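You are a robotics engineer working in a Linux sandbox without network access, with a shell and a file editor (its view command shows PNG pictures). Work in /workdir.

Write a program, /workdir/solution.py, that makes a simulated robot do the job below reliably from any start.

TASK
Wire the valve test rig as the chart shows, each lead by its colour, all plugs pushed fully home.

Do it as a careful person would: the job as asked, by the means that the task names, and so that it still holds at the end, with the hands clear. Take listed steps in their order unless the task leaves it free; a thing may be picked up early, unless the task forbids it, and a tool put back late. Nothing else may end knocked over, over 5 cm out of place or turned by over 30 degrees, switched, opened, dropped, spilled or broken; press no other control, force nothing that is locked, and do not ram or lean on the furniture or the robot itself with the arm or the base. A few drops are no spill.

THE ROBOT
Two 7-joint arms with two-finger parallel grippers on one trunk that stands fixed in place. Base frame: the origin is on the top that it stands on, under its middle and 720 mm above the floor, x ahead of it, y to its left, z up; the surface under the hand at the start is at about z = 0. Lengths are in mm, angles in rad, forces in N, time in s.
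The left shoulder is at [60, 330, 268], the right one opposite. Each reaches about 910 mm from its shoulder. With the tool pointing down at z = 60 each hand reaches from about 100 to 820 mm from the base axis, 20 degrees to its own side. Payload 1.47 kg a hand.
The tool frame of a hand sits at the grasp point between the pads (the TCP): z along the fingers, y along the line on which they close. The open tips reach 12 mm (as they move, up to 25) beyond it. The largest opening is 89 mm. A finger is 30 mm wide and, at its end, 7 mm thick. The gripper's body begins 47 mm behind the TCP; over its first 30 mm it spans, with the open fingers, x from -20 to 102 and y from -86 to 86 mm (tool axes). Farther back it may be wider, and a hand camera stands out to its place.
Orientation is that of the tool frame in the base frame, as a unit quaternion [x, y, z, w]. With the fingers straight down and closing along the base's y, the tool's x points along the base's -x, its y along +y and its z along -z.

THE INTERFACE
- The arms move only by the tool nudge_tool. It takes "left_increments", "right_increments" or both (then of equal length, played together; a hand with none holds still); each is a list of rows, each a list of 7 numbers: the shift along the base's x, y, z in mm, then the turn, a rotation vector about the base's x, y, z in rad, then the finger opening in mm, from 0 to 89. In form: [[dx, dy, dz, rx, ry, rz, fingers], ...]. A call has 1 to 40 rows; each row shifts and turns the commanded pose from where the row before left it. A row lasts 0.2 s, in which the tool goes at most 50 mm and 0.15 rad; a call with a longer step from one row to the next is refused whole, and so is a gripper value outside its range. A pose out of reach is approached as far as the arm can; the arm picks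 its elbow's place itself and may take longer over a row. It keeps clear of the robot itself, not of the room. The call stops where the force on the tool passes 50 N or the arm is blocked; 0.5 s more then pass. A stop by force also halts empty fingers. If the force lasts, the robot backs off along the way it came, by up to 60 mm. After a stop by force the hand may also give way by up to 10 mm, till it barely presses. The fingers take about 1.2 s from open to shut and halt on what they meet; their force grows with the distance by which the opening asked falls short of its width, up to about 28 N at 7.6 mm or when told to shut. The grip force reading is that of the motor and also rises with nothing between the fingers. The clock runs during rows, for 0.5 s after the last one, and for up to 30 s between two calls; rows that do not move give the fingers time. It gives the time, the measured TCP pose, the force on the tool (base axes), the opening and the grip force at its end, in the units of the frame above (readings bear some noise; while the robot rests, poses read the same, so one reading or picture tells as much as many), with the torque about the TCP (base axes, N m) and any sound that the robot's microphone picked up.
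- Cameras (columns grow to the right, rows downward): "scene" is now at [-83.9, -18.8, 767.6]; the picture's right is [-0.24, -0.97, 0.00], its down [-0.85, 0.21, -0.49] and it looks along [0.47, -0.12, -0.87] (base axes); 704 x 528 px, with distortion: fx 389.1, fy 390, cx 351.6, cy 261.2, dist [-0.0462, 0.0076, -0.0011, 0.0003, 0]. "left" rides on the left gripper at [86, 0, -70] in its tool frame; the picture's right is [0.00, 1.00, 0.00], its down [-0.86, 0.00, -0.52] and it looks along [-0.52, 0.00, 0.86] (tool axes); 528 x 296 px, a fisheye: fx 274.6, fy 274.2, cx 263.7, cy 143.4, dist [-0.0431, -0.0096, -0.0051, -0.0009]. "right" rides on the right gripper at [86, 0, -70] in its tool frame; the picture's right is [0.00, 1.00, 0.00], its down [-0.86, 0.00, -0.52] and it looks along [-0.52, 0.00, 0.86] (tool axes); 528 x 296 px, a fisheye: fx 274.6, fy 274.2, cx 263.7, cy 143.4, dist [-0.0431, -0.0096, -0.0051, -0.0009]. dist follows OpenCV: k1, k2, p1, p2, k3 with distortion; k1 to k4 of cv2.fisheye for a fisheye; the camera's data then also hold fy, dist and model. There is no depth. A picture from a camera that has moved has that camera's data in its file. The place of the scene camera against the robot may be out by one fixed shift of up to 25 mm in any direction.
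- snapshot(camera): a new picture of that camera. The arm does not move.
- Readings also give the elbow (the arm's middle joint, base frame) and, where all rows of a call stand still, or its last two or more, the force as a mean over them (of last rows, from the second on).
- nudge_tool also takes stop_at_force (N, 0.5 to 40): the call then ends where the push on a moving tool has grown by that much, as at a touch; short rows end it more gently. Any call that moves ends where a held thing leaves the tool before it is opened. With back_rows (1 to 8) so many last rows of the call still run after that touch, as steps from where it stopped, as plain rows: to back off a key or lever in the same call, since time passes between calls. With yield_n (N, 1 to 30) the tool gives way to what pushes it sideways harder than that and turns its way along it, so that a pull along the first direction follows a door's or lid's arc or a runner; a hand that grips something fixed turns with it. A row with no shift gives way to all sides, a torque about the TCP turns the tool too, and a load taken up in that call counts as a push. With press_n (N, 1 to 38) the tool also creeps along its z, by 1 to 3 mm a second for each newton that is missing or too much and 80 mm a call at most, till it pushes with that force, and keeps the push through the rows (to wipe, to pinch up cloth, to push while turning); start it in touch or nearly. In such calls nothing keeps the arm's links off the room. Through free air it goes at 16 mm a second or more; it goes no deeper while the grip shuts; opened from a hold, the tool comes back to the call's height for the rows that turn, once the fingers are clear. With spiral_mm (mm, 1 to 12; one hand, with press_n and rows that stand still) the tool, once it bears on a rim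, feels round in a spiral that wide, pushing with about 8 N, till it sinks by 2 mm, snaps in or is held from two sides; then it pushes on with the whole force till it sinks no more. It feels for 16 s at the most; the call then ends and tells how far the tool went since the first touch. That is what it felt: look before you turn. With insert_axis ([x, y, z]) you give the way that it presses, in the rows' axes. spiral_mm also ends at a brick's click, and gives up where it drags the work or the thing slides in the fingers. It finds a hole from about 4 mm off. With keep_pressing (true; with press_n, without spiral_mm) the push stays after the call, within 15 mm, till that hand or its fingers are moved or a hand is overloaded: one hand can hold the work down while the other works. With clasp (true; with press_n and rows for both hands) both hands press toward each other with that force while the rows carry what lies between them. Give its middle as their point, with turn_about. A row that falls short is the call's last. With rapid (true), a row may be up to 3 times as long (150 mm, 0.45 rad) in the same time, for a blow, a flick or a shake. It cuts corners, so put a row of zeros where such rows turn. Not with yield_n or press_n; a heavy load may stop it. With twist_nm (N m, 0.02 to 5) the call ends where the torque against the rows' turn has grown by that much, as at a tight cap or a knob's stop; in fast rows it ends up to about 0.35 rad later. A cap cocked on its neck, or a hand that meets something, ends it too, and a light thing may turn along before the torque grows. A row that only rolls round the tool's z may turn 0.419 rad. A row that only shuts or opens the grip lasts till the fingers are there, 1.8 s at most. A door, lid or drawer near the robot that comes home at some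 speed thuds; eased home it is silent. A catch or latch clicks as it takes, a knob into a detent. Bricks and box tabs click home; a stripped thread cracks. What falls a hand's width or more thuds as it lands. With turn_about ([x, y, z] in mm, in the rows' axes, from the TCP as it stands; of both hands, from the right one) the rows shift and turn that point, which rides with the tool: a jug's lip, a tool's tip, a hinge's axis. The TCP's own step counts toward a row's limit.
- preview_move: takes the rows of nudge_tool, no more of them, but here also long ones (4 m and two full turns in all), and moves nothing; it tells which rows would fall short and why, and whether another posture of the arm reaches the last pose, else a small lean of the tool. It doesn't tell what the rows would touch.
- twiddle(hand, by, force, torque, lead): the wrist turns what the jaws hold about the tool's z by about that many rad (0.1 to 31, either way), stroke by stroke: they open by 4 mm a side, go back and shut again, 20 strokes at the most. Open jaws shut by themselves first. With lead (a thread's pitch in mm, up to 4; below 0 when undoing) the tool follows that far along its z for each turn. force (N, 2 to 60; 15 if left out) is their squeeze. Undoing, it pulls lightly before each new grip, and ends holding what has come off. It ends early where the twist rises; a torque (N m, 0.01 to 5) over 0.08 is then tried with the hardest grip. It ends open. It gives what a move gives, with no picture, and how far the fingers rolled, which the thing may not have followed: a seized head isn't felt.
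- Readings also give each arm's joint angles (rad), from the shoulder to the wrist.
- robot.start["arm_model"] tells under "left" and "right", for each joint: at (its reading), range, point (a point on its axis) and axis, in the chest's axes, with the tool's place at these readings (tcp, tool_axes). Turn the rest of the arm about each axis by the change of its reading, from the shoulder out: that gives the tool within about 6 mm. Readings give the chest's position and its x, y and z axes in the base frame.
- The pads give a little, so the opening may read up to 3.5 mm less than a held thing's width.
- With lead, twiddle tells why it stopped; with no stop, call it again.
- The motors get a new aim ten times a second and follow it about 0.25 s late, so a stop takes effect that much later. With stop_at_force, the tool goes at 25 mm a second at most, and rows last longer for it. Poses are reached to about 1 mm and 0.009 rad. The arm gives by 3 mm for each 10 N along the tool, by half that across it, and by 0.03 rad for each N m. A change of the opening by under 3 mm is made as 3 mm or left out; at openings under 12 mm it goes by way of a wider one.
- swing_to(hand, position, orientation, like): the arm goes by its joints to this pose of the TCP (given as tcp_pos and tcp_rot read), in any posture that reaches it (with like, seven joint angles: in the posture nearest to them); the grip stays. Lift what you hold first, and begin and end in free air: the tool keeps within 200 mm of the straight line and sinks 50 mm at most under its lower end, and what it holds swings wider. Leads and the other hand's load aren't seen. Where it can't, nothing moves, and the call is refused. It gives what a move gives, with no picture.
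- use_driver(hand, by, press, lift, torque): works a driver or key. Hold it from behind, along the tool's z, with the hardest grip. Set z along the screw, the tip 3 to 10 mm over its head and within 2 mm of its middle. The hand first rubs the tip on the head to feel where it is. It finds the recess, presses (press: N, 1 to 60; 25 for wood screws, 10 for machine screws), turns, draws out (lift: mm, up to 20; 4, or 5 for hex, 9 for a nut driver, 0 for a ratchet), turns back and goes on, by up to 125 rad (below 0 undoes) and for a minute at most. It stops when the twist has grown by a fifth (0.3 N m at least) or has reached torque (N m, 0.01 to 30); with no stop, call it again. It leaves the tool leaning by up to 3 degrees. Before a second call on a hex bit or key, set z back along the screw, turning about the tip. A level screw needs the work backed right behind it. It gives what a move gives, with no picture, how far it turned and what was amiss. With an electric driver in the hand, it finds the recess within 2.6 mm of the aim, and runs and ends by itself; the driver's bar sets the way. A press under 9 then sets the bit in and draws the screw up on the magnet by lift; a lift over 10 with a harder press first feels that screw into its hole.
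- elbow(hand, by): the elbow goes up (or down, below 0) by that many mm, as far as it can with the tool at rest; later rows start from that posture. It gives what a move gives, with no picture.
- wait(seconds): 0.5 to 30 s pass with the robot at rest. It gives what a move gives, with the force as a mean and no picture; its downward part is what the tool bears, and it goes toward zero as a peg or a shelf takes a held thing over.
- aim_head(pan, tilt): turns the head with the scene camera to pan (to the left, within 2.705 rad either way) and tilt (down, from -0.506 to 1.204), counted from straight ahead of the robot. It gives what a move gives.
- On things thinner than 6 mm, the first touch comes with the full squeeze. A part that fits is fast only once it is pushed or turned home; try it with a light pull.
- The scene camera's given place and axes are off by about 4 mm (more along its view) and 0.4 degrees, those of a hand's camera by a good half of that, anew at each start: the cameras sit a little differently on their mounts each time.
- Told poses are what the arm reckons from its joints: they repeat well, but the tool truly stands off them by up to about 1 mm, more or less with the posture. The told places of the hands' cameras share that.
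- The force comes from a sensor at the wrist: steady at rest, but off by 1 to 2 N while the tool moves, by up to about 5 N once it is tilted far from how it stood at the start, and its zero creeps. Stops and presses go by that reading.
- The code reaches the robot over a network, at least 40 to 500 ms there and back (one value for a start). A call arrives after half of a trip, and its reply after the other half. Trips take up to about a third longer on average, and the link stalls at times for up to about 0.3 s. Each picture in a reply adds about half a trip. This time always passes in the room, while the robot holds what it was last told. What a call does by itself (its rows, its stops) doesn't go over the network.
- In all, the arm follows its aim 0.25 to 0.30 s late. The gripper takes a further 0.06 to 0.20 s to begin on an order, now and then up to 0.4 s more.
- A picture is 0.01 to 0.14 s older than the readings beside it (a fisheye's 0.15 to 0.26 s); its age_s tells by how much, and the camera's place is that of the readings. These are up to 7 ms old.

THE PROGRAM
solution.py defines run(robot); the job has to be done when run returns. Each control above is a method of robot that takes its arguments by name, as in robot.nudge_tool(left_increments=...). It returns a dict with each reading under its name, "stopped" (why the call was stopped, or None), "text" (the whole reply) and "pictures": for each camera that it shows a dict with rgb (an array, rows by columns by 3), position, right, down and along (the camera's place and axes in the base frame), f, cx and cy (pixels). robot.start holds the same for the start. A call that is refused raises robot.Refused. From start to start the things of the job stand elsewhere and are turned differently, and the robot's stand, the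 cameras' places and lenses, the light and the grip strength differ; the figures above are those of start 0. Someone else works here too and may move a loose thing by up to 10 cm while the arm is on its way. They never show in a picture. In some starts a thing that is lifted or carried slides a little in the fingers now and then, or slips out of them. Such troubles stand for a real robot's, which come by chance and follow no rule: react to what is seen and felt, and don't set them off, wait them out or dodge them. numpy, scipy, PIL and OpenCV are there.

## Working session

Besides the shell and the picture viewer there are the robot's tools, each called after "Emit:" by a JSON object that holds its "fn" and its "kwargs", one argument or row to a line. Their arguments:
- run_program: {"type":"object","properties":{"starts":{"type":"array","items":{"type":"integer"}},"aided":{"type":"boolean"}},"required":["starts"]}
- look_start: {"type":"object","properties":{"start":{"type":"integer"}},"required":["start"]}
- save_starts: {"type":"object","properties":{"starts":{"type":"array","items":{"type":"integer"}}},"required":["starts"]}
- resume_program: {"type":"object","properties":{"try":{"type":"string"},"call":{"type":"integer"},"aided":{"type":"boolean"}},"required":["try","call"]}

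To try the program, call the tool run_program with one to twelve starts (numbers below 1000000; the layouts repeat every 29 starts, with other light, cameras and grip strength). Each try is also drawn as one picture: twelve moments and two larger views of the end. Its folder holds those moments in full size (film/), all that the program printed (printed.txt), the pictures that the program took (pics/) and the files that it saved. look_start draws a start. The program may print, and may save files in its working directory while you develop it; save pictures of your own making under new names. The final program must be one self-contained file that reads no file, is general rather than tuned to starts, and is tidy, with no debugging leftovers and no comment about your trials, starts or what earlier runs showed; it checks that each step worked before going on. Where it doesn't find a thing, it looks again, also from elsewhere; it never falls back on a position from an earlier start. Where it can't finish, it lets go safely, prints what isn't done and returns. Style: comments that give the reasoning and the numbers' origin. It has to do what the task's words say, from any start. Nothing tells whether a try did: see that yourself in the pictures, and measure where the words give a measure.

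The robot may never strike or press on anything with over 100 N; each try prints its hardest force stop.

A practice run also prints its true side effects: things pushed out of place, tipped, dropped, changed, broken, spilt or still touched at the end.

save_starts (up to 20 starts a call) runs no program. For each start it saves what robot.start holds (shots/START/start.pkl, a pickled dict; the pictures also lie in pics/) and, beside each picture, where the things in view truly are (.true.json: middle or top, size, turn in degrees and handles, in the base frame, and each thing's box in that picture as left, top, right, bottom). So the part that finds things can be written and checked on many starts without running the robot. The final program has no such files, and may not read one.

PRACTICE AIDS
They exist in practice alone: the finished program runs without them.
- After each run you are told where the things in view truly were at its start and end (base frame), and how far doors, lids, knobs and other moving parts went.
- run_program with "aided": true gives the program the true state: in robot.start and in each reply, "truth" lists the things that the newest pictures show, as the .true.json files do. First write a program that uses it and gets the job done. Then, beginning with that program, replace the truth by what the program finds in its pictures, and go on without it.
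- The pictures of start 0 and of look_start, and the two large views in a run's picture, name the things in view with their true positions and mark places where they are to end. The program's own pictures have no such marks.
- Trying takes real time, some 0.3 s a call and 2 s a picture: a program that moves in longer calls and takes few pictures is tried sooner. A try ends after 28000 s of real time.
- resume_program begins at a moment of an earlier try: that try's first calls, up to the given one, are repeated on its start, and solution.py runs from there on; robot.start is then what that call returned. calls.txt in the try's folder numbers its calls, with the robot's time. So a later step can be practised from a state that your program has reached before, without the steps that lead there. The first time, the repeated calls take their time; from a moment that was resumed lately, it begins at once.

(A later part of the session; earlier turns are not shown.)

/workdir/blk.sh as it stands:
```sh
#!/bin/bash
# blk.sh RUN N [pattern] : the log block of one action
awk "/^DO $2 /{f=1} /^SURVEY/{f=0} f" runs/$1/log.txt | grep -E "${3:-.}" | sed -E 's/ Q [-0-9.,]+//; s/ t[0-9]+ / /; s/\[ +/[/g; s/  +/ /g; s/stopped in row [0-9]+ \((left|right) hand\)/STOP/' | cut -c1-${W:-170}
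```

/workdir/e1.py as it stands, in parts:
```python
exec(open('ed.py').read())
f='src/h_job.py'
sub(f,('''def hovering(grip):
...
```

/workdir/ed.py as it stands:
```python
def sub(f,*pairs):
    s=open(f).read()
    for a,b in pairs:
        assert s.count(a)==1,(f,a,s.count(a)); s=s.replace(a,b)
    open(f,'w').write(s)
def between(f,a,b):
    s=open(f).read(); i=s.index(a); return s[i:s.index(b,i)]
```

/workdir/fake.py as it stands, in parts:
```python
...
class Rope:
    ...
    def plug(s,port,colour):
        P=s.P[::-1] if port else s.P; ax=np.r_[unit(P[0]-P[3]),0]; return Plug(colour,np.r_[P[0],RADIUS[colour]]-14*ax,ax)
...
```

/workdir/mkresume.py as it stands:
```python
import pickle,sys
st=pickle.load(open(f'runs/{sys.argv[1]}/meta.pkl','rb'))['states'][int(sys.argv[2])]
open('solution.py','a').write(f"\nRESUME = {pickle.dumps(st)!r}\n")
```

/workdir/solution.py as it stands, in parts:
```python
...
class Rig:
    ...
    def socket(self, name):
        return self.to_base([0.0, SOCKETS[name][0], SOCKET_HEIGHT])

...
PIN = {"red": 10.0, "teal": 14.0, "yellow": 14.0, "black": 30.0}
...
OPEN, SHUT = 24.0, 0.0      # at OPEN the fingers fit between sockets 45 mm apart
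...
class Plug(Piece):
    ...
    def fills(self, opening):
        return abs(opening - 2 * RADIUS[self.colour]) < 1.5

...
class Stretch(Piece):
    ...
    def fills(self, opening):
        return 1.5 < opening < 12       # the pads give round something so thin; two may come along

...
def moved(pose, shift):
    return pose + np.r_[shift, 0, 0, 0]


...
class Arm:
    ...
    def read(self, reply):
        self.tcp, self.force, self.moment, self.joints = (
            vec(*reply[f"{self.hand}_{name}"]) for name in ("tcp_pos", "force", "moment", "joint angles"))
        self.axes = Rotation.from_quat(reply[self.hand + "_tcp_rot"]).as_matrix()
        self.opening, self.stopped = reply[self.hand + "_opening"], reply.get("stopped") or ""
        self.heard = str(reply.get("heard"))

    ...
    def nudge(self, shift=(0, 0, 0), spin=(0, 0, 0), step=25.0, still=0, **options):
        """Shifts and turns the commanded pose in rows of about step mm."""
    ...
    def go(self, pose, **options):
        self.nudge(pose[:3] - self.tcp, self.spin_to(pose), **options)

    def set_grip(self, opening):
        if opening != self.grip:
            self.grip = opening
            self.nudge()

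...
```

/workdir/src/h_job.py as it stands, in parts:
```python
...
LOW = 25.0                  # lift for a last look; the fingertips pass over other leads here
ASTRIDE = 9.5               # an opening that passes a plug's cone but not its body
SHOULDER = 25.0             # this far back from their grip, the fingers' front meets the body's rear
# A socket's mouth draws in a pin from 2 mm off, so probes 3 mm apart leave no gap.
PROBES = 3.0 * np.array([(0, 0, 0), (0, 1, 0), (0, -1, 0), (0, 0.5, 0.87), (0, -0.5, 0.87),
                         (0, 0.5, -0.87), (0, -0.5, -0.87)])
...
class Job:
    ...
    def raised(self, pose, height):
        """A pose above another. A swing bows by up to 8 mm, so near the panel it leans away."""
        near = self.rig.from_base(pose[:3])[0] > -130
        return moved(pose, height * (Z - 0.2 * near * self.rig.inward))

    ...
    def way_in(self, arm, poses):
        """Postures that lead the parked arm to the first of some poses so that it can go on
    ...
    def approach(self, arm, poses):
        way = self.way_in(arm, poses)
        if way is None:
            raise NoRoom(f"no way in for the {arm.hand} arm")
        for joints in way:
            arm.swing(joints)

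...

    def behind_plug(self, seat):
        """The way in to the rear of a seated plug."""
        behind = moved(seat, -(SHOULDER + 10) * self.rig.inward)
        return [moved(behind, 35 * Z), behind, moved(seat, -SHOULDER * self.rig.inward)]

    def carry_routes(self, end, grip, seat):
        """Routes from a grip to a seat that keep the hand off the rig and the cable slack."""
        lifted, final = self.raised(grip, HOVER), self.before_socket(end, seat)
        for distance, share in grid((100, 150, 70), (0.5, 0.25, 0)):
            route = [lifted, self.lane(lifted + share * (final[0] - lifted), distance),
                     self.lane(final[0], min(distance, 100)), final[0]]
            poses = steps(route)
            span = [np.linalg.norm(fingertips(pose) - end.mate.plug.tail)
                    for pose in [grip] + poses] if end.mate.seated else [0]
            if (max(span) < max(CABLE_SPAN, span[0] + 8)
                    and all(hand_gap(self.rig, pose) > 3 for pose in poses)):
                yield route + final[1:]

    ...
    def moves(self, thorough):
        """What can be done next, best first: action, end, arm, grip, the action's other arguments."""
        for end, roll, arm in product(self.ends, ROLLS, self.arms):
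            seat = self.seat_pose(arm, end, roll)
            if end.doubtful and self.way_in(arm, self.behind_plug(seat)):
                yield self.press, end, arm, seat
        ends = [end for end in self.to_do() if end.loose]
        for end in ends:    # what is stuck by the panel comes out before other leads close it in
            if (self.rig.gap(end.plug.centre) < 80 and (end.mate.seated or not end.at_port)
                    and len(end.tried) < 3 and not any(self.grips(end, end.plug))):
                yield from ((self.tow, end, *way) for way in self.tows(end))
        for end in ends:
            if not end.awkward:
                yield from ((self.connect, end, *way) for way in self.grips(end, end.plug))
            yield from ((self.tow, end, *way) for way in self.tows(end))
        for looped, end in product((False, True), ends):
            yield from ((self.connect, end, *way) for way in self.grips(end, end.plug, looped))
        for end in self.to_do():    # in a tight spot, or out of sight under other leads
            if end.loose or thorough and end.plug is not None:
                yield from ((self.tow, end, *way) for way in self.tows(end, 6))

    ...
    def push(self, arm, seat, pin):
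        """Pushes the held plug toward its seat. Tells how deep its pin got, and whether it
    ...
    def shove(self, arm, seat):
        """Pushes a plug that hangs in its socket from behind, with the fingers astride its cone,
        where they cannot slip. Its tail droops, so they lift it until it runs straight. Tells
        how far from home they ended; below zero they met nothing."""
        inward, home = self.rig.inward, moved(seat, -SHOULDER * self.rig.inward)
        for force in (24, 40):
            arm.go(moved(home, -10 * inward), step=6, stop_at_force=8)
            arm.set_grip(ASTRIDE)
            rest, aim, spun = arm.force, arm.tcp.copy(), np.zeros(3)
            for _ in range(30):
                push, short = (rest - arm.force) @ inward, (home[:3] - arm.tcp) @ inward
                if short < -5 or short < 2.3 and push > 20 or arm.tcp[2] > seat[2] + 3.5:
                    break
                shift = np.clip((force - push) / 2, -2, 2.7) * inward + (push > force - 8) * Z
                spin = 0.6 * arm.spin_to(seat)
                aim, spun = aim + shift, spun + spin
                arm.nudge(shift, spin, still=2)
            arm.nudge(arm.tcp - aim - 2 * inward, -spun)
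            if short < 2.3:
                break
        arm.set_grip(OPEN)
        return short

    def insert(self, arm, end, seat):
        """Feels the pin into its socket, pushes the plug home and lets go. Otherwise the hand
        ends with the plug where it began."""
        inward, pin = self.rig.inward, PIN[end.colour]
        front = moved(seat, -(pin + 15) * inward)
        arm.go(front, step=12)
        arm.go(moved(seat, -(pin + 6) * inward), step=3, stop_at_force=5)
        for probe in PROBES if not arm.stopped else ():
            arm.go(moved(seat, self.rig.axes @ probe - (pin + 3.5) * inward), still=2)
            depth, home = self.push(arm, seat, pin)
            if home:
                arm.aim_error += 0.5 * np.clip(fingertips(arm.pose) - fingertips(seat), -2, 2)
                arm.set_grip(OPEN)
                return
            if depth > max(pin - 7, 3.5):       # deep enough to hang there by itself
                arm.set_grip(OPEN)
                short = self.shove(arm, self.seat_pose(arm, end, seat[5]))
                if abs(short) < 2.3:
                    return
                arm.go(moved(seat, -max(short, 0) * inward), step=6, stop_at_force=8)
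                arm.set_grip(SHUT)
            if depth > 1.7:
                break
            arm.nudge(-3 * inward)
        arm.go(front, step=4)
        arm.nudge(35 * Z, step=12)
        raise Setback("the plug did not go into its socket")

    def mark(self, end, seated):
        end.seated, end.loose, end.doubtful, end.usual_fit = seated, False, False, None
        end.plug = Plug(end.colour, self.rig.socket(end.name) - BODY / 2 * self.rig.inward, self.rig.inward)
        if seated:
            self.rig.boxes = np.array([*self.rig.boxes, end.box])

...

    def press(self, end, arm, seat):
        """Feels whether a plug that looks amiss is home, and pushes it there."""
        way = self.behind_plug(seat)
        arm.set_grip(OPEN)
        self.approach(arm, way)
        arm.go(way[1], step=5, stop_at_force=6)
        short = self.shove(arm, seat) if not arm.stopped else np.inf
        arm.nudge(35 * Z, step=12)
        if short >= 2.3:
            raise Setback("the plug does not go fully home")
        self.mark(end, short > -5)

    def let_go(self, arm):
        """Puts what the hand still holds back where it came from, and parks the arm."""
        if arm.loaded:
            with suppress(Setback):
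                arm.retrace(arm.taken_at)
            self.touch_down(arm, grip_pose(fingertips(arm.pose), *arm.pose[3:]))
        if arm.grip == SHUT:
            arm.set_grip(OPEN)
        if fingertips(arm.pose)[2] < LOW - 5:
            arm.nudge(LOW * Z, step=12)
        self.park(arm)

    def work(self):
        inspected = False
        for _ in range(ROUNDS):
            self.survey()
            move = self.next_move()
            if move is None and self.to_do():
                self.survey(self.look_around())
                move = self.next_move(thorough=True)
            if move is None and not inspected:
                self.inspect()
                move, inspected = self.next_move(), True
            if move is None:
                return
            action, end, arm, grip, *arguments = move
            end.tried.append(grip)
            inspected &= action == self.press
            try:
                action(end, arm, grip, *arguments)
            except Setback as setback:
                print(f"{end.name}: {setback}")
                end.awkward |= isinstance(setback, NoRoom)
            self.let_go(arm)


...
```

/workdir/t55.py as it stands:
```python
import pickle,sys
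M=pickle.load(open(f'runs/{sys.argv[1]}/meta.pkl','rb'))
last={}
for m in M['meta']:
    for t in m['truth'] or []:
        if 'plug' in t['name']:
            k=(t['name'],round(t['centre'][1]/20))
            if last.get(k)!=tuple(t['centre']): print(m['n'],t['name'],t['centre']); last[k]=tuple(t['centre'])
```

```bash
cd /workdir && for r in 025_start13 025_start4; do n=$(grep -n "shove<" runs/$r/log.txt | head -1 | cut -d: -f1); sed -n "$((n-30)),$((n+14))p" runs/$r/log.txt | sed -E 's/ Q [-0-9.,]+//; s/ t[0-9]+ / /; s/\[ +/[/g; s/  +/ /g; s/gap.*q7 [-0-9.]+//' | cut -c1-170; echo; done
```

```text
371 connect<work snap right
372 insert<connect r nudge [1.7 0. -34. ] -> [357.1 -116.5 59.8] [0.2 -0.2 -9.8] F [0.5 0. 0.4] M [1 8 -1] op 15.6 g 27.9  
373 insert<connect r nudge stop [9.5 0.2 0.2] -> [367.6 -116. 60.8] [0.1 -0.2 -10.2] F [0.3 0.1 0.4] M [2 8 -2] op 15.6 g 28.3  
374 insert<connect r nudge [1.5 -0.3 -0.8] -> [368.6 -116.1 59.9] [0.1 0.3 -9.6] F [0.3 0. 0.4] M [2 8 0] op 15.6 g 27.8  
375 push<insert r nudge [5. 0. 0.] -> [373.7 -115.9 59.7] [0.2 -0.2 -10.2] F [0.3 0. 0.6] M [3 9 -1] op 15.6 g 27.6  
376 push<insert r nudge [2.7 0. 0.1] -> [376. -115.9 59.9] [0.2 0.1 -9.8] F [-0.6 0.1 -0.7] M [4 14 0] op 15.6 g 27.7  
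377 push<insert r nudge [2.7 0. -0.3] -> [378.8 -115.7 59. ] [0.4 0.1 -9.6] F [-0.9 1.6 -2. ] M [4 23 4] op 15.6 g 27.7  
378 push<insert r nudge [2.7 0.5 -0.7] -> [382.2 -115.7 58.8] [0.2 0.2 -10.1] F [0.8 0.2 -0.1] M [5 13 0] op 15.6 g 28.2  
379 push<insert r nudge [2.7 0.1 -0.1] -> [383.8 -115.7 58.6] [0.4 0.1 -10. ] F [-3. 0. 1.7] M [6 12 -2] op 15.6 g 27.9  
380 push<insert r nudge [2.7 0. 0.4] -> [384.1 -115.4 58.6] [0.2 -0.6 -10.1] F [-6.5 1.1 1.4] M [7 22 4] op 15.6 g 27.8  
381 push<insert r nudge [2.7 0.3 0.3] -> [385.2 -115.3 58.6] [0.1 -0.2 -9.8] F [-10.6 0.6 3.4] M [4 23 3] op 15.6 g 27.5  
382 push<insert r nudge [2.7 0.2 0.9] -> [386.1 -115.8 58.9] [0.5 -0. -9.4] F [-13.6 0.2 3.3] M [7 30 0] op 15.6 g 28.3  
383 push<insert r nudge [2.7 0.1 0.9] -> [388.1 -115.8 59. ] [0.2 -0. -9.4] F [-12.4 -0.5 1.5] M [2 59 4] op 15.6 g 28.0  
384 push<insert r nudge [2.7 -0.1 0.3] -> [390.6 -115.5 59.3] [0.1 0.1 -9.5] F [-12.5 -0.5 2.2] M [6 64 1] op 15.6 g 28.0  
385 push<insert r nudge [2.7 -0.1 0.5] -> [392. -115.5 59.3] [0.1 -0.4 -10. ] F [-16.1 1.2 2.8] M [5 62 1] op 15.6 g 27.8  
386 push<insert r nudge [2.7 0.4 0.7] -> [392.2 -115.6 59.4] [0.1 -0. -9.9] F [-20.5 -0.4 3.7] M [1 56 -3] op 15.6 g 27.3  
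387 push<insert r nudge [2.7 -0.1 1. ] -> [393.1 -115.6 59.6] [0.2 -0.1 -9.8] F [-22.2 -0.1 2.9] M [4 62 -3] op 15.6 g 28.3  
388 push<insert r nudge [2.7 -0. 0.8] -> [393.9 -115.4 59.7] [0.2 -0.2 -9.5] F [-26.8 -0.2 4.9] M [0 66 -6] op 15.6 g 28.2  
389 push<insert r nudge [-0.9 -0. -0. ] -> [393.6 -115.6 58.7] [0.3 -0. -12.1] F [-24.7 0.1 2.2] M [1 83 -8] op 15.6 g 27.8  
390 push<insert r nudge [0.2 0.1 -0.9] -> [393.2 -115.5 58.3] [0.5 0.2 -14.9] F [-27.6 -0.4 4.6] M [-2 73 -9] op 15.6 g 27.9  
391 push<insert r nudge [-1.3 -0.1 -0.2] -> [392.7 -115.4 57.6] [0.2 -0. -17.6] F [-24.9 -0.1 2.2] M [-2 75 -3] op 15.6 g 28.2  
392 push<insert r nudge [2.1 -0. 2.8] -> [398.4 -115.4 59.5] [0.1 0.2 -14.5] F [-16.9 1.1 -4.6] M [7 24 0] op 15.6 g 27.9  
393 push<insert r nudge [3.9 0.4 0.2] -> [400. -115.3 60.4] [0.2 -0.1 -10.2] F [-22.5 0.9 -0.7] M [1 28 -1] op 15.6 g 28.0  
394 push<insert r nudge [3. 0.3 0.8] -> [402.6 -115.2 60.7] [0.2 -0. -7.5] F [-22.5 0.7 -1.7] M [5 32 -3] op 15.6 g 27.8  
395 push<insert r nudge [1.2 0.2 -1.6] -> [404.9 -115.3 60. ] [-0. -0.2 -9.4] F [-20. -0.1 0.6] M [4 72 -2] op 15.6 g 28.1  
396 push<insert r nudge [2.7 -0. 0.1] -> [404.8 -115.4 59.9] [-0. -0.1 -9.5] F [-24.8 -0.3 2.4] M [-2 86 -2] op 15.6 g 28.1  
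397 push<insert r nudge [2.7 -0.1 0.6] -> [404.9 -115.4 60. ] [0.1 -0.1 -9.4] F [-30.7 0. 3.1] M [0 70 -15] op 15.6 g 28.1  
398 push<insert r nudge [2.7 0. 0.8] -> [404.9 -115.4 59.9] [0.1 -0.1 -9.5] F [-36.4 -0.3 5.7] M [-4 85 -20] op 15.6 g 28.2  
399 push<insert r nudge [-20.1 -1.4 -7.2] -> [404.8 -115.4 59.9] [0.1 -0.1 -9.6] F [-2.4 0. 1.4] M [5 29 -7] op 15.6 g 27.5  
400 insert<connect r nudge [0. 0. 0.] -> [404.6 -115.4 59.9] [0.1 -0.1 -10.1] F [-0.5 0.3 0.7] M [5 10 -1] op 23.5 g 0.0  
401 shove<insert r nudge stop [-37.6 -0.9 -0.7] -> [367. -115.9 59.9] [0.2 0.2 -9.9] F [0.2 0. 0.7] M [2 7 -1] op 23.5 g 0.0  
402 shove<insert r nudge [0. 0. 0.] -> [366.9 -115.9 59.7] [0.1 0.2 -9.9] F [0.2 -0.1 0.6] M [5 8 0] op 9.6 g 0.4  
403 shove<insert r nudge [2.7 0. 0. ] -> [370.2 -116. 59.6] [0.1 0.2 -9.9] F [0.1 -0.1 0.6] M [4 6 -1] op 9.6 g 0.1  
404 shove<insert r nudge [2.7 0. 0. ] -> [373. -115.8 59.4] [0.1 0.2 -9.9] F [0.2 -0.1 0.7] M [3 7 -1] op 9.6 g 0.1  
405 shove<insert r nudge [2.7 0. 0. ] -> [374.8 -116. 59.2] [0.4 0.2 -9.8] F [-1.8 1.3 0.7] M [6 12 2] op 9.6 g 0.4  
406 shove<insert r nudge [2.7 0. 0. ] -> [375. -115.7 59. ] [0.4 -0.4 -10. ] F [-6.6 0.5 2.7] M [7 16 1] op 9.6 g 0.1  
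407 shove<insert r nudge [2.7 0. 0. ] -> [375.2 -115.8 59.1] [0.3 -0.1 -9.8] F [-13.6 -0.1 6.4] M [4 25 1] op 9.6 g 0.1  
408 shove<insert r nudge [2.7 0. 0. ] -> [375.2 -116. 59.4] [0.4 -0.3 -9.5] F [-17.8 -0.4 8.4] M [8 32 1] op 9.6 g 0.1  
409 shove<insert r nudge [2.7 0. 1. ] -> [375.3 -116.1 59.4] [0.4 -0.2 -9.3] F [-23.3 0. 8.9] M [7 41 1] op 9.6 g 0.1  
410 shove<insert r nudge [-12.5 -0.3 -1.3] -> [374.6 -116.3 59.5] [0.5 0.3 -9.9] F [0.6 0.9 0.4] M [6 4 1] op 10.1 g 0.3  
411 shove<insert r nudge [0. 0. 0.] -> [373.8 -116.3 59.2] [0.5 0.3 -9.9] F [0.2 0. 0.7] M [2 7 -1] op 23.5 g 0.2  
412 connect<work r nudge [0. 0. 25.] -> [374. -116.5 84.2] [0.5 0.4 -9.9] F [0.1 0.1 0.7] M [0 4 -1] op 23.5 g 0.1  
413 park<let_go r swing -> [374. -116.9 103.1] [0.5 0.3 -9.9] F [0.4 -0.3 0.4] M [6 8 -1] op 23.5 g 0.0  
414 park<let_go r swing -> [344. -117. 146.6] [0.5 0.3 -9.9] F [0. -0.2 0.8] M [5 3 -1] op 23.5 g 0.1  
415 park<let_go r swing -> [314.9 -116.7 190.2] [0.5 0.4 -9.9] F [0.4 -0.2 0.7] M [4 9 -1] op 23.5 g 0.1  

166 connect<work snap left
167 insert<connect l nudge [0.9 -0. -34.7] -> [355.7 -55.2 59.3] [0. 0.1 -10. ] F [-0.6 0.1 -0.6] M [1 -6 0] op 16.0 g 27.7  
168 insert<connect l nudge stop [8.7 -0.1 0.6] -> [364.3 -55.3 59.6] [-0. -0.5 -10. ] F [-0.8 -0.2 -0.9] M [0 -8 0] op 16.0 g 28.0  
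169 insert<connect l nudge [2.6 -0. 0.3] -> [367.2 -55.6 60.4] [0. 0.1 -10. ] F [-0.9 -0.2 -0.7] M [-2 -6 -2] op 16.0 g 28.1  
170 push<insert l nudge [5. -0. 0.] -> [372. -55.4 60. ] [0. 0.1 -10. ] F [-0.9 -0.5 -0.9] M [1 -2 -2] op 16.0 g 27.7  
171 push<insert l nudge [2.7 -0.1 -0.1] -> [374. -55.8 59.7] [0. 0.1 -10. ] F [-0.9 -0.6 -0.9] M [1 -2 -1] op 16.0 g 28.3  
172 push<insert l nudge [2.7 -0.1 -0.1] -> [374.3 -56.2 59.5] [-0.2 0.2 -9.8] F [-6.2 0.2 0.2] M [4 -1 2] op 16.0 g 28.5  
173 push<insert l nudge [2.7 0.1 0.3] -> [374.3 -55.8 59.4] [-0.5 -0.1 -10. ] F [-8.4 -0.2 0.2] M [0 8 -2] op 16.0 g 28.1  
174 push<insert l nudge [2.7 -0. 0.3] -> [374.5 -56.3 58.8] [-0.4 0.2 -9.8] F [-12.6 -0.1 -0.6] M [0 18 -1] op 16.0 g 27.9  
175 push<insert l nudge [2.7 0. 0. ] -> [374.5 -56.4 58.7] [-0.4 0.4 -9.8] F [-18.2 2.1 2.3] M [3 17 9] op 16.0 g 28.3  
176 push<insert l nudge [2.7 0.7 0.9] -> [374.5 -56.5 58.7] [-0.2 0.2 -9.8] F [-22.5 1.4 1.7] M [-1 19 3] op 16.0 g 27.7  
177 push<insert l nudge [2.7 0.5 0.7] -> [374.6 -56.4 58.8] [-0.2 -0.2 -9.6] F [-25.5 0.8 1.5] M [6 21 3] op 16.0 g 28.1  
178 push<insert l nudge [2.7 0.3 0.7] -> [374.7 -56.3 58.8] [-0.5 -0.1 -9.5] F [-30.2 1.1 2.8] M [3 23 2] op 16.0 g 28.1  
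179 push<insert l nudge [-1.8 0.4 -1.1] -> [373.9 -56.7 56.8] [-0.3 -0.2 -12.1] F [-27.1 -1. -0.8] M [5 33 -6] op 16.0 g 28.6  
180 push<insert l nudge [-0.3 -0.2 -2.2] -> [382.4 -55.2 54.2] [0.2 -0.1 -15.2] F [-11. -2.5 -7.2] M [0 47 -24] op 16.0 g 27.6  
181 push<insert l nudge [2.1 -0.7 -3.7] -> [381.9 -55.3 53.5] [0.1 0.3 -17.4] F [-19.3 2.9 3.1] M [15 48 -2] op 16.0 g 27.6  
182 push<insert l nudge [3.7 0.9 4. ] -> [391.2 -55.1 56. ] [0.1 -0.2 -14.2] F [-7.5 -3.5 -5.3] M [-1 34 -21] op 16.0 g 27.9  
183 push<insert l nudge [3.7 -1. 0.6] -> [392.7 -55.6 58.3] [0.3 -0. -11. ] F [-13.1 -0.6 -0.3] M [6 -4 -6] op 16.0 g 27.8  
184 push<insert l nudge [3.5 -0.1 1.5] -> [394.4 -55.8 59. ] [0.3 0.4 -7.5] F [-15.9 0.8 -0.7] M [8 -12 5] op 16.0 g 27.9  
185 push<insert l nudge [1.9 0.3 -1.3] -> [395. -55.3 57.7] [-0.2 -0.1 -9.3] F [-19.7 2.6 1.6] M [2 15 9] op 16.0 g 27.4  
186 push<insert l nudge [2.7 0.8 0.7] -> [395.2 -55. 57.5] [-0.5 -0.2 -9.6] F [-21.2 0.8 0.2] M [2 30 2] op 16.0 g 27.3  
187 push<insert l nudge [2.7 0.3 0.3] -> [399.4 -55.3 57.4] [-0.2 0.1 -9.9] F [-18.5 -0.3 -1.2] M [3 38 -2] op 16.0 g 28.3  
188 push<insert l nudge [2.7 -0. -0.1] -> [400.1 -55.4 57.4] [-0.2 0.2 -9.9] F [-21.2 0.7 0.4] M [5 36 2] op 16.0 g 28.0  
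189 push<insert l nudge [2.7 0.3 0.3] -> [401.8 -55.3 57.5] [-0.1 -0.2 -9.9] F [-22.7 0.6 -0.4] M [3 42 0] op 16.0 g 27.9  
190 push<insert l nudge [2.7 0.2 0.1] -> [403. -55.5 57.5] [0.1 0.3 -9.9] F [-25.2 0.1 -0.3] M [5 35 0] op 16.0 g 27.8  
191 push<insert l nudge [2.7 0.1 0.1] -> [403.4 -55.3 57.6] [0.1 -0.1 -9.8] F [-30.3 1.7 1.7] M [7 32 11] op 16.0 g 27.9  
192 push<insert l nudge [2.7 0.6 0.7] -> [403.5 -55.4 57.5] [0.1 0.1 -9.9] F [-33.3 2.1 1.4] M [4 48 15] op 16.0 g 28.6  
193 push<insert l nudge [2.7 0.7 0.6] -> [403.7 -55.3 57.5] [-0.1 0.2 -9.9] F [-38.1 2.3 2.9] M [3 39 14] op 16.0 g 28.0  
194 push<insert l nudge [-24.3 -3.5 -6.1] -> [403.6 -55.2 57.4] [-0.1 0.1 -10.2] F [-0.2 -2.8 -1.4] M [5 12 0] op 16.0 g 27.7  
195 insert<connect l nudge [0. 0. 0.] -> [402.5 -54.5 56.6] [-0.1 0.2 -10. ] F [-2.7 0.2 -0.8] M [5 2 0] op 23.7 g 0.0  
196 shove<insert l nudge stop [-36.9 -0.8 2.6] -> [365.9 -55.9 59.7] [-0.1 0.1 -10.1] F [0. -0.3 -0.4] M [4 -1 -1] op 24.4 g 0.0  
197 shove<insert l nudge [0. 0. 0.] -> [366. -56.1 59.8] [-0.1 0.1 -10.1] F [-0.1 -0.7 -0.4] M [5 1 0] op 8.8 g 0.6  
198 shove<insert l nudge [2.7 -0. 0. ] -> [369.2 -55.9 59.8] [-0.1 0.1 -10.1] F [-0.1 -0.5 -0.2] M [6 -2 0] op 8.8 g 0.0  
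199 shove<insert l nudge [2.7 -0. 0. ] -> [371.3 -55.9 59.7] [-0.1 0.1 -10.2] F [-0.4 -0.4 -0.4] M [6 -8 0] op 8.8 g 0.0  
200 shove<insert l nudge [2.7 -0. 0. ] -> [373.9 -55.5 60.1] [-0.2 -0.4 -10.1] F [-0.5 -0.4 -0.3] M [6 -6 -1] op 8.8 g 0.1  
201 shove<insert l nudge [2.7 -0. 0. ] -> [374.4 -55.8 60.4] [-0.3 0.3 -9.4] F [-4.8 1.1 1.7] M [10 7 4] op 9.2 g 0.4  
202 shove<insert l nudge [2.7 -0. 0. ] -> [374.4 -55.8 60.3] [-0. 0. -9.5] F [-9. 2.7 2.9] M [13 9 8] op 9.2 g 0.0  
203 shove<insert l nudge [2.7 -0. 0. ] -> [374.4 -56.1 60.1] [0. 0.3 -9.8] F [-14.4 4.4 5.7] M [15 15 12] op 9.6 g 0.8  
204 shove<insert l nudge [2.7 -0. 0. ] -> [374.6 -56.2 60.1] [-0.1 0.5 -9.6] F [-19.3 5.9 7.7] M [16 21 17] op 9.6 g 1.6  
205 shove<insert l nudge [2.4 -0. 1. ] -> [374.6 -56. 60.1] [-0.4 0.2 -9.5] F [-22.1 6.6 7.4] M [19 31 21] op 9.6 g 1.5  
206 shove<insert l nudge [-14.7 0.1 -0.7] -> [373. -55.3 60.1] [-0.1 0. -10.2] F [-0.2 -0.2 -0.5] M [4 -4 0] op 8.8 g 0.0  
207 shove<insert l nudge [0. 0. 0.] -> [373.4 -55.4 60.5] [-0.1 -0.1 -10.3] F [-0.3 -0.4 -0.3] M [6 -6 0] op 24.1 g 0.0  
208 connect<work l nudge [0. 0. 25.] -> [372.6 -55.2 85.2] [-0. -0.1 -10.3] F [0. -0.4 -0.5] M [6 -1 0] op 24.1 g 0.1  
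209 park<let_go l swing -> [372.8 -55.3 103. ] [-0.1 -0.1 -10.3] F [0.2 -0.2 -0.6] M [1 2 -1] op 24.1 g 0.1  
210 park<let_go l swing -> [343.5 -55.2 146.4] [-0.1 -0.1 -10.3] F [-0.1 -0.3 -0.5] M [4 -3 -1] op 24.1 g 0.0  
```

```bash
cd /workdir && cat > e2.py <<'EOF'
exec(open('ed.py').read())
f='src/h_job.py'
sub(f,(between(f,'    def behind_plug(self, seat):','    def carry_routes'),'''    def onto_plug(self, seat):
        """The way down to a plug that may stand out of its socket: a grip 8 mm behind the usual."""
        hold = moved(seat, -8 * self.rig.inward)
        return [self.raised(hold, 35), hold]

'''),
('self.way_in(arm, self.behind_plug(seat))','self.way_in(arm, self.onto_plug(seat) + [seat])'),
(between(f,'    def press(self, end, arm, seat):','    def let_go'),'''    def press(self, end, arm, seat):
        """Takes a plug that looks amiss and pushes it home, or finds that it has left its socket."""
        way = self.onto_plug(seat)
        arm.set_grip(OPEN)
        self.approach(arm, way + [seat])
        arm.go(way[1], step=5, stop_at_force=6)
        if not arm.stopped:
            arm.set_grip(SHUT)
            present = end.plug.fills(arm.opening)
            if present:
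                self.push(arm, seat, PIN[end.colour])
            arm.set_grip(OPEN)
            self.mark(end, present)
        arm.nudge(LOW * Z, step=12)

'''),
('''            inspected &= action == self.press
''','''            inspected = False
'''),
('''SHOULDER = 25.0             # this far back from their grip, the fingers' front meets the body's rear
''','''SHOULDER = 25.0             # this far back from their grip, the fingers' front meets the body's rear
HOME = 1.6                  # how well a plug's depth is known from the hand's place and the rig's
'''),
('short < -5 or short < 2.3 and push','short < -5 or short < HOME and push'),
('''            if short < 2.3:
                break''','''            if short < HOME:
                break'''),
('if abs(short) < 2.3:','if -2.5 < short < HOME:'),
)
EOF
python e2.py && grep -n "2\.3" src/h_job.py; cp solution.py sol_presstest.py; ./mk.sh && python mkresume.py 026_start22 938 && sed -n '/^def _p2/,$p' sol_presstest.py >> solution.py && tail -14 solution.py | cut -c1-100
```

```text
1662 solution.py

RESUME = b'\x80\x04\x95 \x12\x00\x00\x00\x00\x00\x00}\x94(\x8c\x03rig\x94\x8c\x16numpy._core.multiar
def _p2(job):
    _p(job)
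    for name, out, k in (("HEAT A", 6, 0), ("DRIVE B", 9, 1), ("CAMERA TRIGGER", 5, 1)):
        end = [e for e in job.ends if e.name == name][0]; arm = job.arms[k]
        job.rig.boxes = np.array([*FIXTURES, *(e.box for e in job.ends if e is not end)])
        seat = job.seat_pose(arm, end, 0)
        arm.set_grip(OPEN); job.approach(arm, [job.raised(seat, 45), seat]); arm.go(seat, step=5); a
        for _ in range(20):
            arm.nudge(-2.5 * job.rig.inward, still=2)
            if (seat[:3] - arm.tcp) @ job.rig.inward > out: break
        arm.set_grip(OPEN); arm.nudge(LOW * Z, step=12); job.park(arm)
Job.prepare = _p2
```

Emit:
{"fn": "resume_program", "kwargs": {
  "try": "026_start22",
  "call": 938,
  "aided": true
}}

```text
start 22: the program ran to its end; ended at 2243 s after 708 calls; force stops 0; side effects: none; picture: runs/028_start22/film.png
truly, at the start (base frame, mm): black lead middle [172.0, -187.0, 3.0]; black plug middle [193.0, 2.0, 8.0], turned 0.0 degrees; black plug middle [166.0, -374.0, 8.0], turned 78.0 degrees; black lead middle [167.0, 127.0, 3.0]; black plug middle [150.0, -60.0, 8.0], turned 161.0 degrees; black plug middle [182.0, 316.0, 8.0], turned 167.0 degrees; red lead middle [383.0, 166.0, 3.0]; red plug middle [393.0, -12.0, 7.0], turned 166.0 degrees; red plug middle [370.0, 344.0, 7.0], turned 171.0 degrees; red lead middle [205.0, -270.0, 3.0]; red plug middle [194.0, -92.0, 7.0], turned 63.0 degrees; red plug middle [215.0, -448.0, 7.0], turned 43.0 degrees; teal lead middle [389.0, 283.0, 4.0]; teal plug middle [376.0, 105.0, 7.0], turned 90.0 degrees; teal plug middle [374.0, 462.0, 7.0], turned 179.0 degrees; yellow lead middle [340.0, -195.0, 3.0]
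truly, at the end (base frame, mm): black lead middle [317.0, -189.0, 33.0]; black plug middle [417.0, -106.0, 40.0], turned 75.0 degrees; black plug middle [419.0, -265.0, 40.0], turned 96.0 degrees; black lead middle [327.0, 92.0, 21.0]; black plug middle [419.0, -15.0, 40.0], turned -140.0 degrees; black plug middle [416.0, 189.0, 40.0], turned -87.0 degrees; red lead middle [345.0, 140.0, 30.0]; red plug middle [409.0, 75.0, 40.0], turned 80.0 degrees; red plug middle [409.0, 144.0, 40.0], turned -90.0 degrees; red lead middle [322.0, -151.0, 27.0]; red plug middle [409.0, -61.0, 40.0], turned -76.0 degrees; red plug middle [409.0, -221.0, 40.0], turned -90.0 degrees; teal lead middle [371.0, 142.0, 36.0]; teal plug middle [411.0, 30.0, 40.0], turned 88.0 degrees; teal plug middle [411.0, 276.0, 40.0], turned -87.0 degrees; yellow lead middle [343.0, -242.0, 23.0]
HEAT A: the left arm was held up
HEAT A: a finger came down on something
HEAT A: the left arm was held up
HEAT A: a finger came down on something
HEAT A: the left arm was held up
HEAT A: the right arm was held up
HEAT A: no room for the fingers
HEAT A: a finger came down on something
HEAT A: a finger came down on something
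HEAT A: a finger came down on something
HEAT A: a finger came down on something
HEAT A: a finger came down on something
HEAT A: a finger came down on something
HEAT A: a finger came down on something
HEAT A: a finger came down on something
HEAT A: the left arm was held up
All twelve plugs are home.
```

```bash
cd /workdir && python t55.py 028_start22 | tr '\n' ';'; echo; grep -E "^(DO|PRINT|SURVEY)|False|REFUSED|HEARD" runs/028_start22/log.txt | sed -E 's/socket \[[^]]*\] aim \[[^]]*\]//; s/  +/ /g' | cut -c1-130
```

```text
54 black plug [405.0, -106.0, 39.0];54 black plug [419.0, -265.0, 40.0];54 black plug [419.0, -15.0, 40.0];54 black plug [419.0, 189.0, 40.0];54 red plug [392.0, 53.0, 7.0];54 red plug [409.0, 145.0, 40.0];54 red plug [409.0, -61.0, 40.0];54 red plug [409.0, -221.0, 40.0];54 teal plug [411.0, 30.0, 40.0];54 teal plug [411.0, 276.0, 40.0];72 red plug [409.0, 144.0, 40.0];103 red plug [385.0, 45.0, 7.0];103 red plug [409.0, 145.0, 40.0];136 black plug [419.0, 190.0, 40.0];136 red plug [385.0, 46.0, 7.0];150 teal plug [411.0, 29.0, 39.0];159 teal plug [411.0, 30.0, 39.0];190 black plug [416.0, 190.0, 40.0];190 red plug [384.0, 47.0, 7.0];190 teal plug [411.0, 30.0, 40.0];204 teal plug [411.0, 30.0, 39.0];244 red plug [338.0, 16.0, 7.0];244 teal plug [411.0, 30.0, 40.0];282 black plug [419.0, -16.0, 40.0];282 black plug [416.0, 189.0, 40.0];282 red plug [409.0, 144.0, 40.0];344 black plug [419.0, -15.0, 40.0];344 red plug [338.0, 16.0, 8.0];366 red plug [338.0, 16.0, 7.0];517 red plug [316.0, 9.0, 7.0];562 red plug [409.0, 75.0, 40.0];628 black plug [417.0, -106.0, 40.0];
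10 t1270 l nudge [-2.5 0. 0. ] -> [388.9 74.6 59.9] [ -0.1 -0.1 -10.2] F [-0.5 -0.6 1. ] M [ 8 -9 4] op 13.6 g 28.1 gap 106 q4 2.5
SURVEY 53
DO 58 press left HEAT A [-23.8 112.1 60.1 -0.1 10. 0. ]
SURVEY 71 HEATA:(-31,89,-14|0.62)
DO 76 tow left HEAT A [-99. 152.5 26.3 90.5 5.7 0. ] [-139.4 208.4 26.3 85.4 5.7 0. ]
PRINT HEAT A: the left arm was held up
SURVEY 102 HEATA:(-46,85,-23|0.68)
DO 107 press left VALVE A DRIVE [-23.8 227.1 59.1 -0.1 10. 0. ]
SURVEY 135 HEATA:(-46,87,-25|0.70)
DO 140 connect right HEAT A [-53.8 91. 27.1 -25. 10. 0. ]
PRINT HEAT A: a finger came down on something
SURVEY 158 HEATA:(-39,83,-24|0.70)
DO 163 tow left HEAT A [-100.2 176.5 26.3 81. 5.7 0. ] [-140. 216.4 26.3 86. 5.7 0. ]
PRINT HEAT A: the left arm was held up
SURVEY 189 HEATA:(-44,87,-23|0.73)
DO 194 connect right HEAT A [-52.6 90.5 27.1 -22.9 10. 0. ]
PRINT HEAT A: a finger came down on something
SURVEY 212 HEATA:(-44,87,-23|0.74)
DO 217 tow left HEAT A [-94.1 120. 26.3 121.1 5.7 0. ] [-182. 79.9 26.3 121.1 5.7 0. ]
PRINT HEAT A: the left arm was held up
SURVEY 243 HEATA:(-85,54,-58|0.90)
DO 248 connect right HEAT A [-89.7 61.4 27.1 -57.9 10. 0. ]
PRINT HEAT A: the right arm was held up
SURVEY 281 HEATA:(-86,54,-55|0.88)
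DO 286 connect right HEAT A [-91. 61.6 27.1 -55. 10. 0. ]
PRINT HEAT A: no room for the fingers
SURVEY 298 HEATA:(-88,56,-59|0.56)
DO 303 tow left HEAT A [-108.5 95.9 26.3 118.2 5.7 0. ] [-148.5 87.9 26.3 118.2 5.7 0. ]
PRINT HEAT A: a finger came down on something
SURVEY 321 HEATA:(-85,53,-59|0.86)
DO 326 tow left HEAT A [-122.3 128.5 26.3 96.3 5.7 0. ] [-162.3 120.5 26.3 96.3 5.7 0. ]
PRINT HEAT A: a finger came down on something
SURVEY 343 HEATA:(-85,53,-58|0.86)
DO 348 tow left HEAT A [-107.4 93. 26.3 121. 5.7 0. ] [-147.3 84.9 26.3 121. 5.7 0. ]
PRINT HEAT A: a finger came down on something
SURVEY 365 HEATA:(-85,52,-59|0.84)
DO 370 tow left HEAT A [-115. 104.7 26.3 111.1 5.7 0. ] [-155. 96.7 26.3 111.1 5.7 0. ]
PRINT HEAT A: a finger came down on something
SURVEY 387 HEATA:(-85,53,-57|0.87)
DO 392 tow left HEAT A [-110.6 99.1 26.3 -61. 5.7 0. ] [-150.6 107. 26.3 -61. 5.7 0. ]
PRINT HEAT A: a finger came down on something
SURVEY 413 HEATA:(-85,53,-58|0.83)
DO 418 tow left HEAT A [-109.2 96.1 26.3 -60.9 5.7 0. ] [-149.3 104. 26.3 -60.9 5.7 0. ]
PRINT HEAT A: a finger came down on something
SURVEY 439 HEATA:(-86,53,-62|0.85)
DO 444 tow left HEAT A [-115.2 107.7 26.3 109.3 5.7 0. ] [-155.1 99.6 26.3 109.3 5.7 0. ]
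PRINT HEAT A: a finger came down on something
SURVEY 461 HEATA:(-85,54,-56|0.88)
DO 466 tow left HEAT A [-122.2 128.5 26.3 98.1 5.7 0. ] [-162.2 136.5 26.3 98.1 5.7 0. ]
PRINT HEAT A: a finger came down on something
SURVEY 483 HEATA:(-85,52,-58|0.86)
DO 488 tow left HEAT A [-120.3 132.5 26.3 -85.4 5.7 0. ] [-160.2 124.4 26.3 -85.4 5.7 0. ]
PRINT HEAT A: the left arm was held up
SURVEY 516 HEATA:(-107,48,-57|0.90)
DO 521 connect right HEAT A [-112.2 56. 27.1 -57.1 10. 0. ]
550 t2038 push<insert r nudge [ 2.7 -0.1 0.1] -> [399.2 74.8 60.7] [-0.1 -0.1 -9.9] F [-10.3 0.2 0.2] M [-10 19 -2] op 14.0 g 27.7
SURVEY 561
INSPECT DRIVE B False
INSPECT CAMERA TRIGGER False
DO 606 press left DRIVE B [-23.8 -67.9 59.1 -0.1 10. 0. ]
SURVEY 627
DO 632 press right CAMERA TRIGGER [ -22.5 -314.8 60. -0.1 10. 0. ]
SURVEY 663
PRINT All twelve plugs are home.
```

```bash
cd /workdir && for n in 76 107 163 606 632; do W=150 ./blk.sh 028_start22 $n "press<|push<|travel<tow|lift|let_go<work|PRINT" | sed -E 's/gap.*q7 [-0-9.]+//'; echo; done
```

```text
90 lift<tow l nudge stop [0. 0. 25.] -> [322. 114.6 51. ] [89.6 0. -5.8] F [-0.7 -0.5 0.5] M [5 -10 2] op 3.6 g 27.6  
91 travel<tow l swing -> [298.7 142.5 50.6] [89.6 0. -5.7] F [-0.6 -0.6 0.9] M [3 -15 1] op 3.6 g 28.4  
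92 travel<tow l swing -> [287.8 168.2 53.2] [85.4 -0.7 -5.1] F [4.4 -5.7 1.5] M [-12 -19 -4] op 3.6 g 28.1  
PRINT HEAT A: the left arm was held up
93 let_go<work l swing -> [299.1 142.7 50.1] [89.4 0.1 -5.9] F [-0.7 -0.5 1. ] M [6 -8 1] op 3.6 g 27.6  
94 let_go<work l swing -> [321.9 114.7 50.4] [89.4 0.1 -5.9] F [-0.9 -0.4 1. ] M [5 -9 1] op 3.6 g 28.1  
96 let_go<work l nudge [0. 0. 0.] -> [322.4 114.3 27.1] [89.5 0.1 -5.9] F [-0.5 -0.6 1.1] M [7 -6 2] op 24.4 g 0.1  
97 let_go<work l nudge [0. 0. 25.] -> [322.3 114.6 52.2] [89.4 0. -5.8] F [-0.7 -0.7 1.1] M [9 -9 1] op 24.4 g 0.0  

112 press<work l nudge stop [7.1 0.1 -35.3] -> [390.7 189.3 59.5] [-0. -0.5 -9.9] F [-0.9 -0.7 2.2] M [2 -3 3] op 24.4 g 0.4  
113 press<work l nudge [0. 0. 0.] -> [390.6 189.5 58.6] [0.1 -0.4 -10. ] F [-0.8 1.2 2.1] M [-1 -8 12] op 15.6 g 27.9  
114 push<press l nudge [5. -0. 0.] -> [390.7 189.6 58.6] [-0.1 -0.1 -9.6] F [-14.4 0.4 7.9] M [-5 0 13] op 15.6 g 28.0  
115 push<press l nudge [2.7 -0.3 1.7] -> [390.9 189.6 58.7] [-0.3 0.3 -9.3] F [-16.5 -0.6 5.7] M [-2 3 11] op 15.6 g 27.5  
116 push<press l nudge [2.7 -0.6 1.1] -> [390.9 189.6 58.7] [-0.3 0.1 -9.3] F [-21.7 0.5 7.3] M [5 21 18] op 15.6 g 28.1  
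117 push<press l nudge [2.7 -0.2 1.6] -> [390.9 189.5 58.6] [-0.2 0.2 -9.4] F [-26. -0.2 6.1] M [0 31 10] op 15.6 g 27.7  
118 push<press l nudge [2.7 -0.4 1.2] -> [391.1 189.4 58.6] [-0.1 0.4 -9.1] F [-28.5 1.1 6.6] M [5 37 12] op 15.6 g 27.9  
119 push<press l nudge [-1.2 -0. -0. ] -> [391. 189.8 57.7] [-0.2 -0.1 -12.4] F [-26.7 1.5 4.3] M [5 35 15] op 15.6 g 27.4  
120 push<press l nudge [-0.3 0.1 -0.7] -> [390.9 189.3 57. ] [0. 0.2 -14.8] F [-26.8 -0.2 5.7] M [6 42 9] op 15.6 g 28.2  
121 push<press l nudge [-0.3 -0.4 -0.3] -> [390.2 189.6 56.1] [-0.1 -0.1 -17.4] F [-30.2 2.9 8.9] M [12 31 18] op 15.6 g 28.0 
122 push<press l nudge [0.2 0.5 4.3] -> [391.9 189.5 57.4] [-0.4 -0.2 -13.6] F [-22. -2.2 -4.6] M [-2 39 9] op 15.6 g 28.3  
123 push<press l nudge [3.8 -1. -0.1] -> [393.5 189.6 58.5] [-0.2 0.1 -9.9] F [-26.1 -0.3 -1.3] M [-4 40 5] op 15.6 g 27.8  
124 push<press l nudge [1.7 -0.5 0.2] -> [394.9 189.2 59. ] [0. 0.3 -7.6] F [-26.8 1.1 0.7] M [5 35 6] op 15.6 g 27.9  
125 push<press l nudge [-0.4 -0. -1.6] -> [394.3 189.2 58.5] [0.1 0.1 -9.8] F [-28.4 2.7 3.3] M [10 56 12] op 15.6 g 28.2  
126 push<press l nudge [2.7 0.4 0.4] -> [394.3 189.2 58.5] [-0.1 0.1 -9.6] F [-33.2 0.6 5.5] M [5 50 8] op 15.6 g 27.9  
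127 push<press l nudge [2.7 -0.2 1. ] -> [395.7 189.3 58.3] [-0. 0. -9.6] F [-36.4 1.8 5.7] M [14 56 10] op 15.6 g 27.9  
128 push<press l nudge [-19.7 2.5 -9. ] -> [395.7 189.5 58.3] [-0. -0.5 -9.8] F [-3.3 -0.3 1.6] M [5 13 5] op 15.6 g 28.0  
129 press<work l nudge [0. 0. 0.] -> [396.3 189.3 58.9] [-0. -0.5 -10.2] F [-0.7 0.1 1.2] M [0 -5 3] op 23.6 g 0.0  
130 press<work l nudge [0. 0. 25.] -> [395.8 189.5 83.7] [-0. -0.3 -10.2] F [-1. -0.5 1.2] M [6 -11 3] op 23.6 g 0.1  

177 lift<tow l nudge stop [0. 0. 25.] -> [323.5 139.4 51.1] [77.8 -0. -5.9] F [-1.1 -1. 0.9] M [11 -12 2] op 3.6 g 27.8  
178 travel<tow l swing -> [300.7 157.6 52.2] [77.6 -0.3 -5.7] F [3.7 -0.7 1.4] M [1 -18 -6] op 3.6 g 28.3  
179 travel<tow l swing -> [295.8 170. 58.1] [85.7 -2.2 -4.4] F [21.6 -11.9 0.6] M [-19 -53 -10] op 3.6 g 28.4  
PRINT HEAT A: the left arm was held up
180 let_go<work l swing -> [300.9 157.4 51.8] [77.5 -0.2 -5.7] F [-1. -0.6 1.2] M [4 -12 2] op 3.6 g 27.8  
181 let_go<work l swing -> [323.1 139.4 50.8] [77.6 -0.1 -5.8] F [-1.2 0. 1.7] M [-3 -14 1] op 3.6 g 28.2  
183 let_go<work l nudge [0. 0. 0.] -> [323.1 139.6 26.7] [77.6 -0.1 -6. ] F [-1.1 -0.2 1.1] M [1 -15 2] op 23.6 g 0.1  
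184 let_go<work l nudge [0. 0. 25.] -> [323.4 140. 51.7] [77.6 -0.1 -5.8] F [-0.7 -0.1 1.1] M [-1 -10 2] op 23.6 g 0.1  

611 press<work l nudge stop [7.9 0. -34.9] -> [391.7 -105.8 59.1] [-0.1 -0.3 -10.4] F [-0.6 -0.5 0.6] M [7 -7 6] op 24.4 g 0.0 
612 press<work l nudge [0. 0. 0.] -> [391.5 -105.7 58.8] [-0. -0.3 -10.3] F [-0.7 0.2 0.9] M [6 -5 9] op 16.0 g 28.0  
613 push<press l nudge [5. -0. 0.] -> [393.2 -105.7 59.2] [-0.2 0.4 -9.8] F [-6.9 1.9 3.6] M [15 -6 17] op 16.0 g 27.8  
614 push<press l nudge [2.7 0.5 0.8] -> [393.5 -105.4 59.1] [-0.5 0. -9.8] F [-9.5 1.4 3.5] M [14 -4 18] op 16.0 g 27.8  
615 push<press l nudge [2.7 0.4 0.8] -> [394.3 -105.8 59.3] [-0.2 0.1 -9.8] F [-11.8 1.6 3. ] M [10 6 15] op 16.0 g 28.1  
616 push<press l nudge [2.7 0.4 0.6] -> [395.2 -105.8 59.4] [-0.1 0.1 -9.8] F [-14.7 2.6 2.2] M [8 11 15] op 16.0 g 27.9  
617 push<press l nudge [2.7 0.7 0.4] -> [399.3 -105.6 59.3] [-0.1 -0.1 -9.8] F [-11.2 -0.4 0.4] M [11 14 8] op 16.0 g 28.6  
618 push<press l nudge [2.7 -0.2 -0.1] -> [401.9 -105.6 59.4] [-0.1 -0.1 -9.8] F [-11.3 -0.5 0.7] M [10 16 9] op 16.0 g 27.3  
619 push<press l nudge [2.7 -0.2 -0.1] -> [403.5 -105.7 59.5] [-0.1 0.1 -9.8] F [-13. 0.5 1.2] M [6 22 11] op 16.0 g 27.6  
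620 push<press l nudge [-9.2 -1.6 -1.7] -> [403.5 -105.5 59.4] [-0.2 -0.4 -10. ] F [-0.4 -0.6 0.9] M [7 12 7] op 16.0 g 27.8  
621 press<work l nudge [0. 0. 0.] -> [403.7 -105.7 59.2] [-0. -0.5 -10. ] F [-1.7 -0.4 1.5] M [9 -12 8] op 23.6 g 0.3  
622 press<work l nudge [0. 0. 25.] -> [403.7 -105.3 84.5] [-0.2 -0.4 -10. ] F [-0.9 -0.4 0.8] M [5 -11 6] op 23.6 g 0.0  

637 press<work r nudge stop [6.9 -0. -34.6] -> [392.1 -353. 60.8] [-0.5 0. -10. ] F [0.4 0.4 -1. ] M [-3 6 -1] op 23.6 g 0.0  
638 press<work r nudge [0. 0. 0.] -> [392.2 -352.6 60.9] [-0.2 0.2 -10. ] F [0.7 1.9 -0.9] M [0 5 4] op 14.0 g 28.0  
639 push<press r nudge [5. -0. 0.] -> [393.5 -352.1 60.8] [-0.3 -0.4 -9.6] F [-10.2 1. 5.4] M [-7 6 0] op 14.0 g 28.0  
640 push<press r nudge [2.7 -0.3 1.9] -> [394.1 -352.3 61.1] [-0.3 0. -9.4] F [-12.7 0.2 4.9] M [-5 21 -3] op 14.0 g 28.2  
641 push<press r nudge [2.7 -0.5 1.7] -> [394.6 -352.6 61.2] [0.2 0.2 -9.2] F [-14.4 1.4 1.7] M [-7 28 0] op 14.0 g 28.3  
642 push<press r nudge [2.7 -0.2 0.8] -> [394.9 -352.4 60.9] [-0.1 -0.1 -9.5] F [-17.4 1.6 1.5] M [-7 41 0] op 14.0 g 28.1  
643 push<press r nudge [2.7 -0.1 0.7] -> [395.2 -352.4 61. ] [-0.1 -0.2 -9.4] F [-23.1 0.9 2.7] M [-3 48 -1] op 14.0 g 27.9  
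644 push<press r nudge [2.7 -0.3 1.1] -> [396. -352.4 61.2] [-0. -0.1 -9.5] F [-25.3 2.4 1.9] M [-4 58 4] op 14.0 g 28.0  
645 push<press r nudge [2.7 0.1 0.8] -> [400.6 -352.6 61.2] [0. 0.3 -9.6] F [-20.9 2.7 -2.3] M [-3 70 4] op 14.0 g 27.9  
646 push<press r nudge [2.7 0.2 -0.4] -> [400.7 -352.5 61.2] [-0.1 0.2 -9.5] F [-30. 1.2 4.8] M [-5 64 1] op 14.0 g 28.4  
647 push<press r nudge [-1.9 -0.2 0.7] -> [400.2 -352.2 61. ] [-0.4 -0.3 -12.4] F [-22.6 1.5 -2. ] M [-8 68 3] op 14.0 g 27.7  
648 push<press r nudge [0.9 -0.1 -1.3] -> [400.1 -352.5 60.7] [-0.2 -0.3 -15.1] F [-27.9 2.4 3.6] M [1 67 4] op 14.0 g 27.6  
649 push<press r nudge [-1.7 0.1 0.4] -> [399.8 -352.6 60.5] [-0.2 0.1 -17.2] F [-22.9 -0.6 -0.7] M [-9 66 -4] op 14.0 g 27.6  
650 push<press r nudge [3.1 -0.8 1.7] -> [401.5 -352.6 61.3] [-0.1 0.2 -14. ] F [-25.5 2. -0.3] M [-2 54 2] op 14.0 g 28.4  
651 push<press r nudge [1.7 0. 1.5] -> [403.3 -352.6 61.9] [0.1 0.2 -10. ] F [-23.5 2.9 -5.1] M [-4 53 1] op 13.6 g 28.3  
652 push<press r nudge [2.4 0.3 -0.4] -> [404.3 -352.5 62.8] [-0. -0.2 -7.6] F [-29.4 3.9 0.4] M [3 47 9] op 14.0 g 27.4  
653 push<press r nudge [-2. 0.6 -0.4] -> [403.4 -352.2 62. ] [-0.1 -0.2 -9.9] F [-25.5 0.5 -1.5] M [11 68 19] op 14.0 g 28.1  
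654 push<press r nudge [2.7 -0.4 -0.2] -> [403.5 -352.2 62.1] [-0. -0.2 -9.5] F [-31.3 1.9 1.6] M [11 72 18] op 14.0 g 27.1  
655 push<press r nudge [2.7 -0. 0.8] -> [403.6 -352.4 62.1] [0.1 -0. -9.3] F [-39.9 3.1 7.2] M [-9 81 10] op 14.0 g 28.2  
656 push<press r nudge [-20.4 1.8 -8.1] -> [403.2 -352.3 61.8] [-0.2 0.1 -10.2] F [0.2 0.6 -2.5] M [2 10 11] op 14.0 g 28.6  
657 press<work r nudge [0. 0. 0.] -> [403.1 -352.4 61.8] [-0.2 0.1 -10.2] F [-0.5 0. -1.3] M [-6 4 -1] op 23.6 g 0.0  
658 press<work r nudge [0. 0. 25.] -> [403.3 -352.2 87.4] [-0.2 0.1 -10.2] F [0.3 0.5 -1.5] M [-6 3 -2] op 23.6 g 0.1  
```

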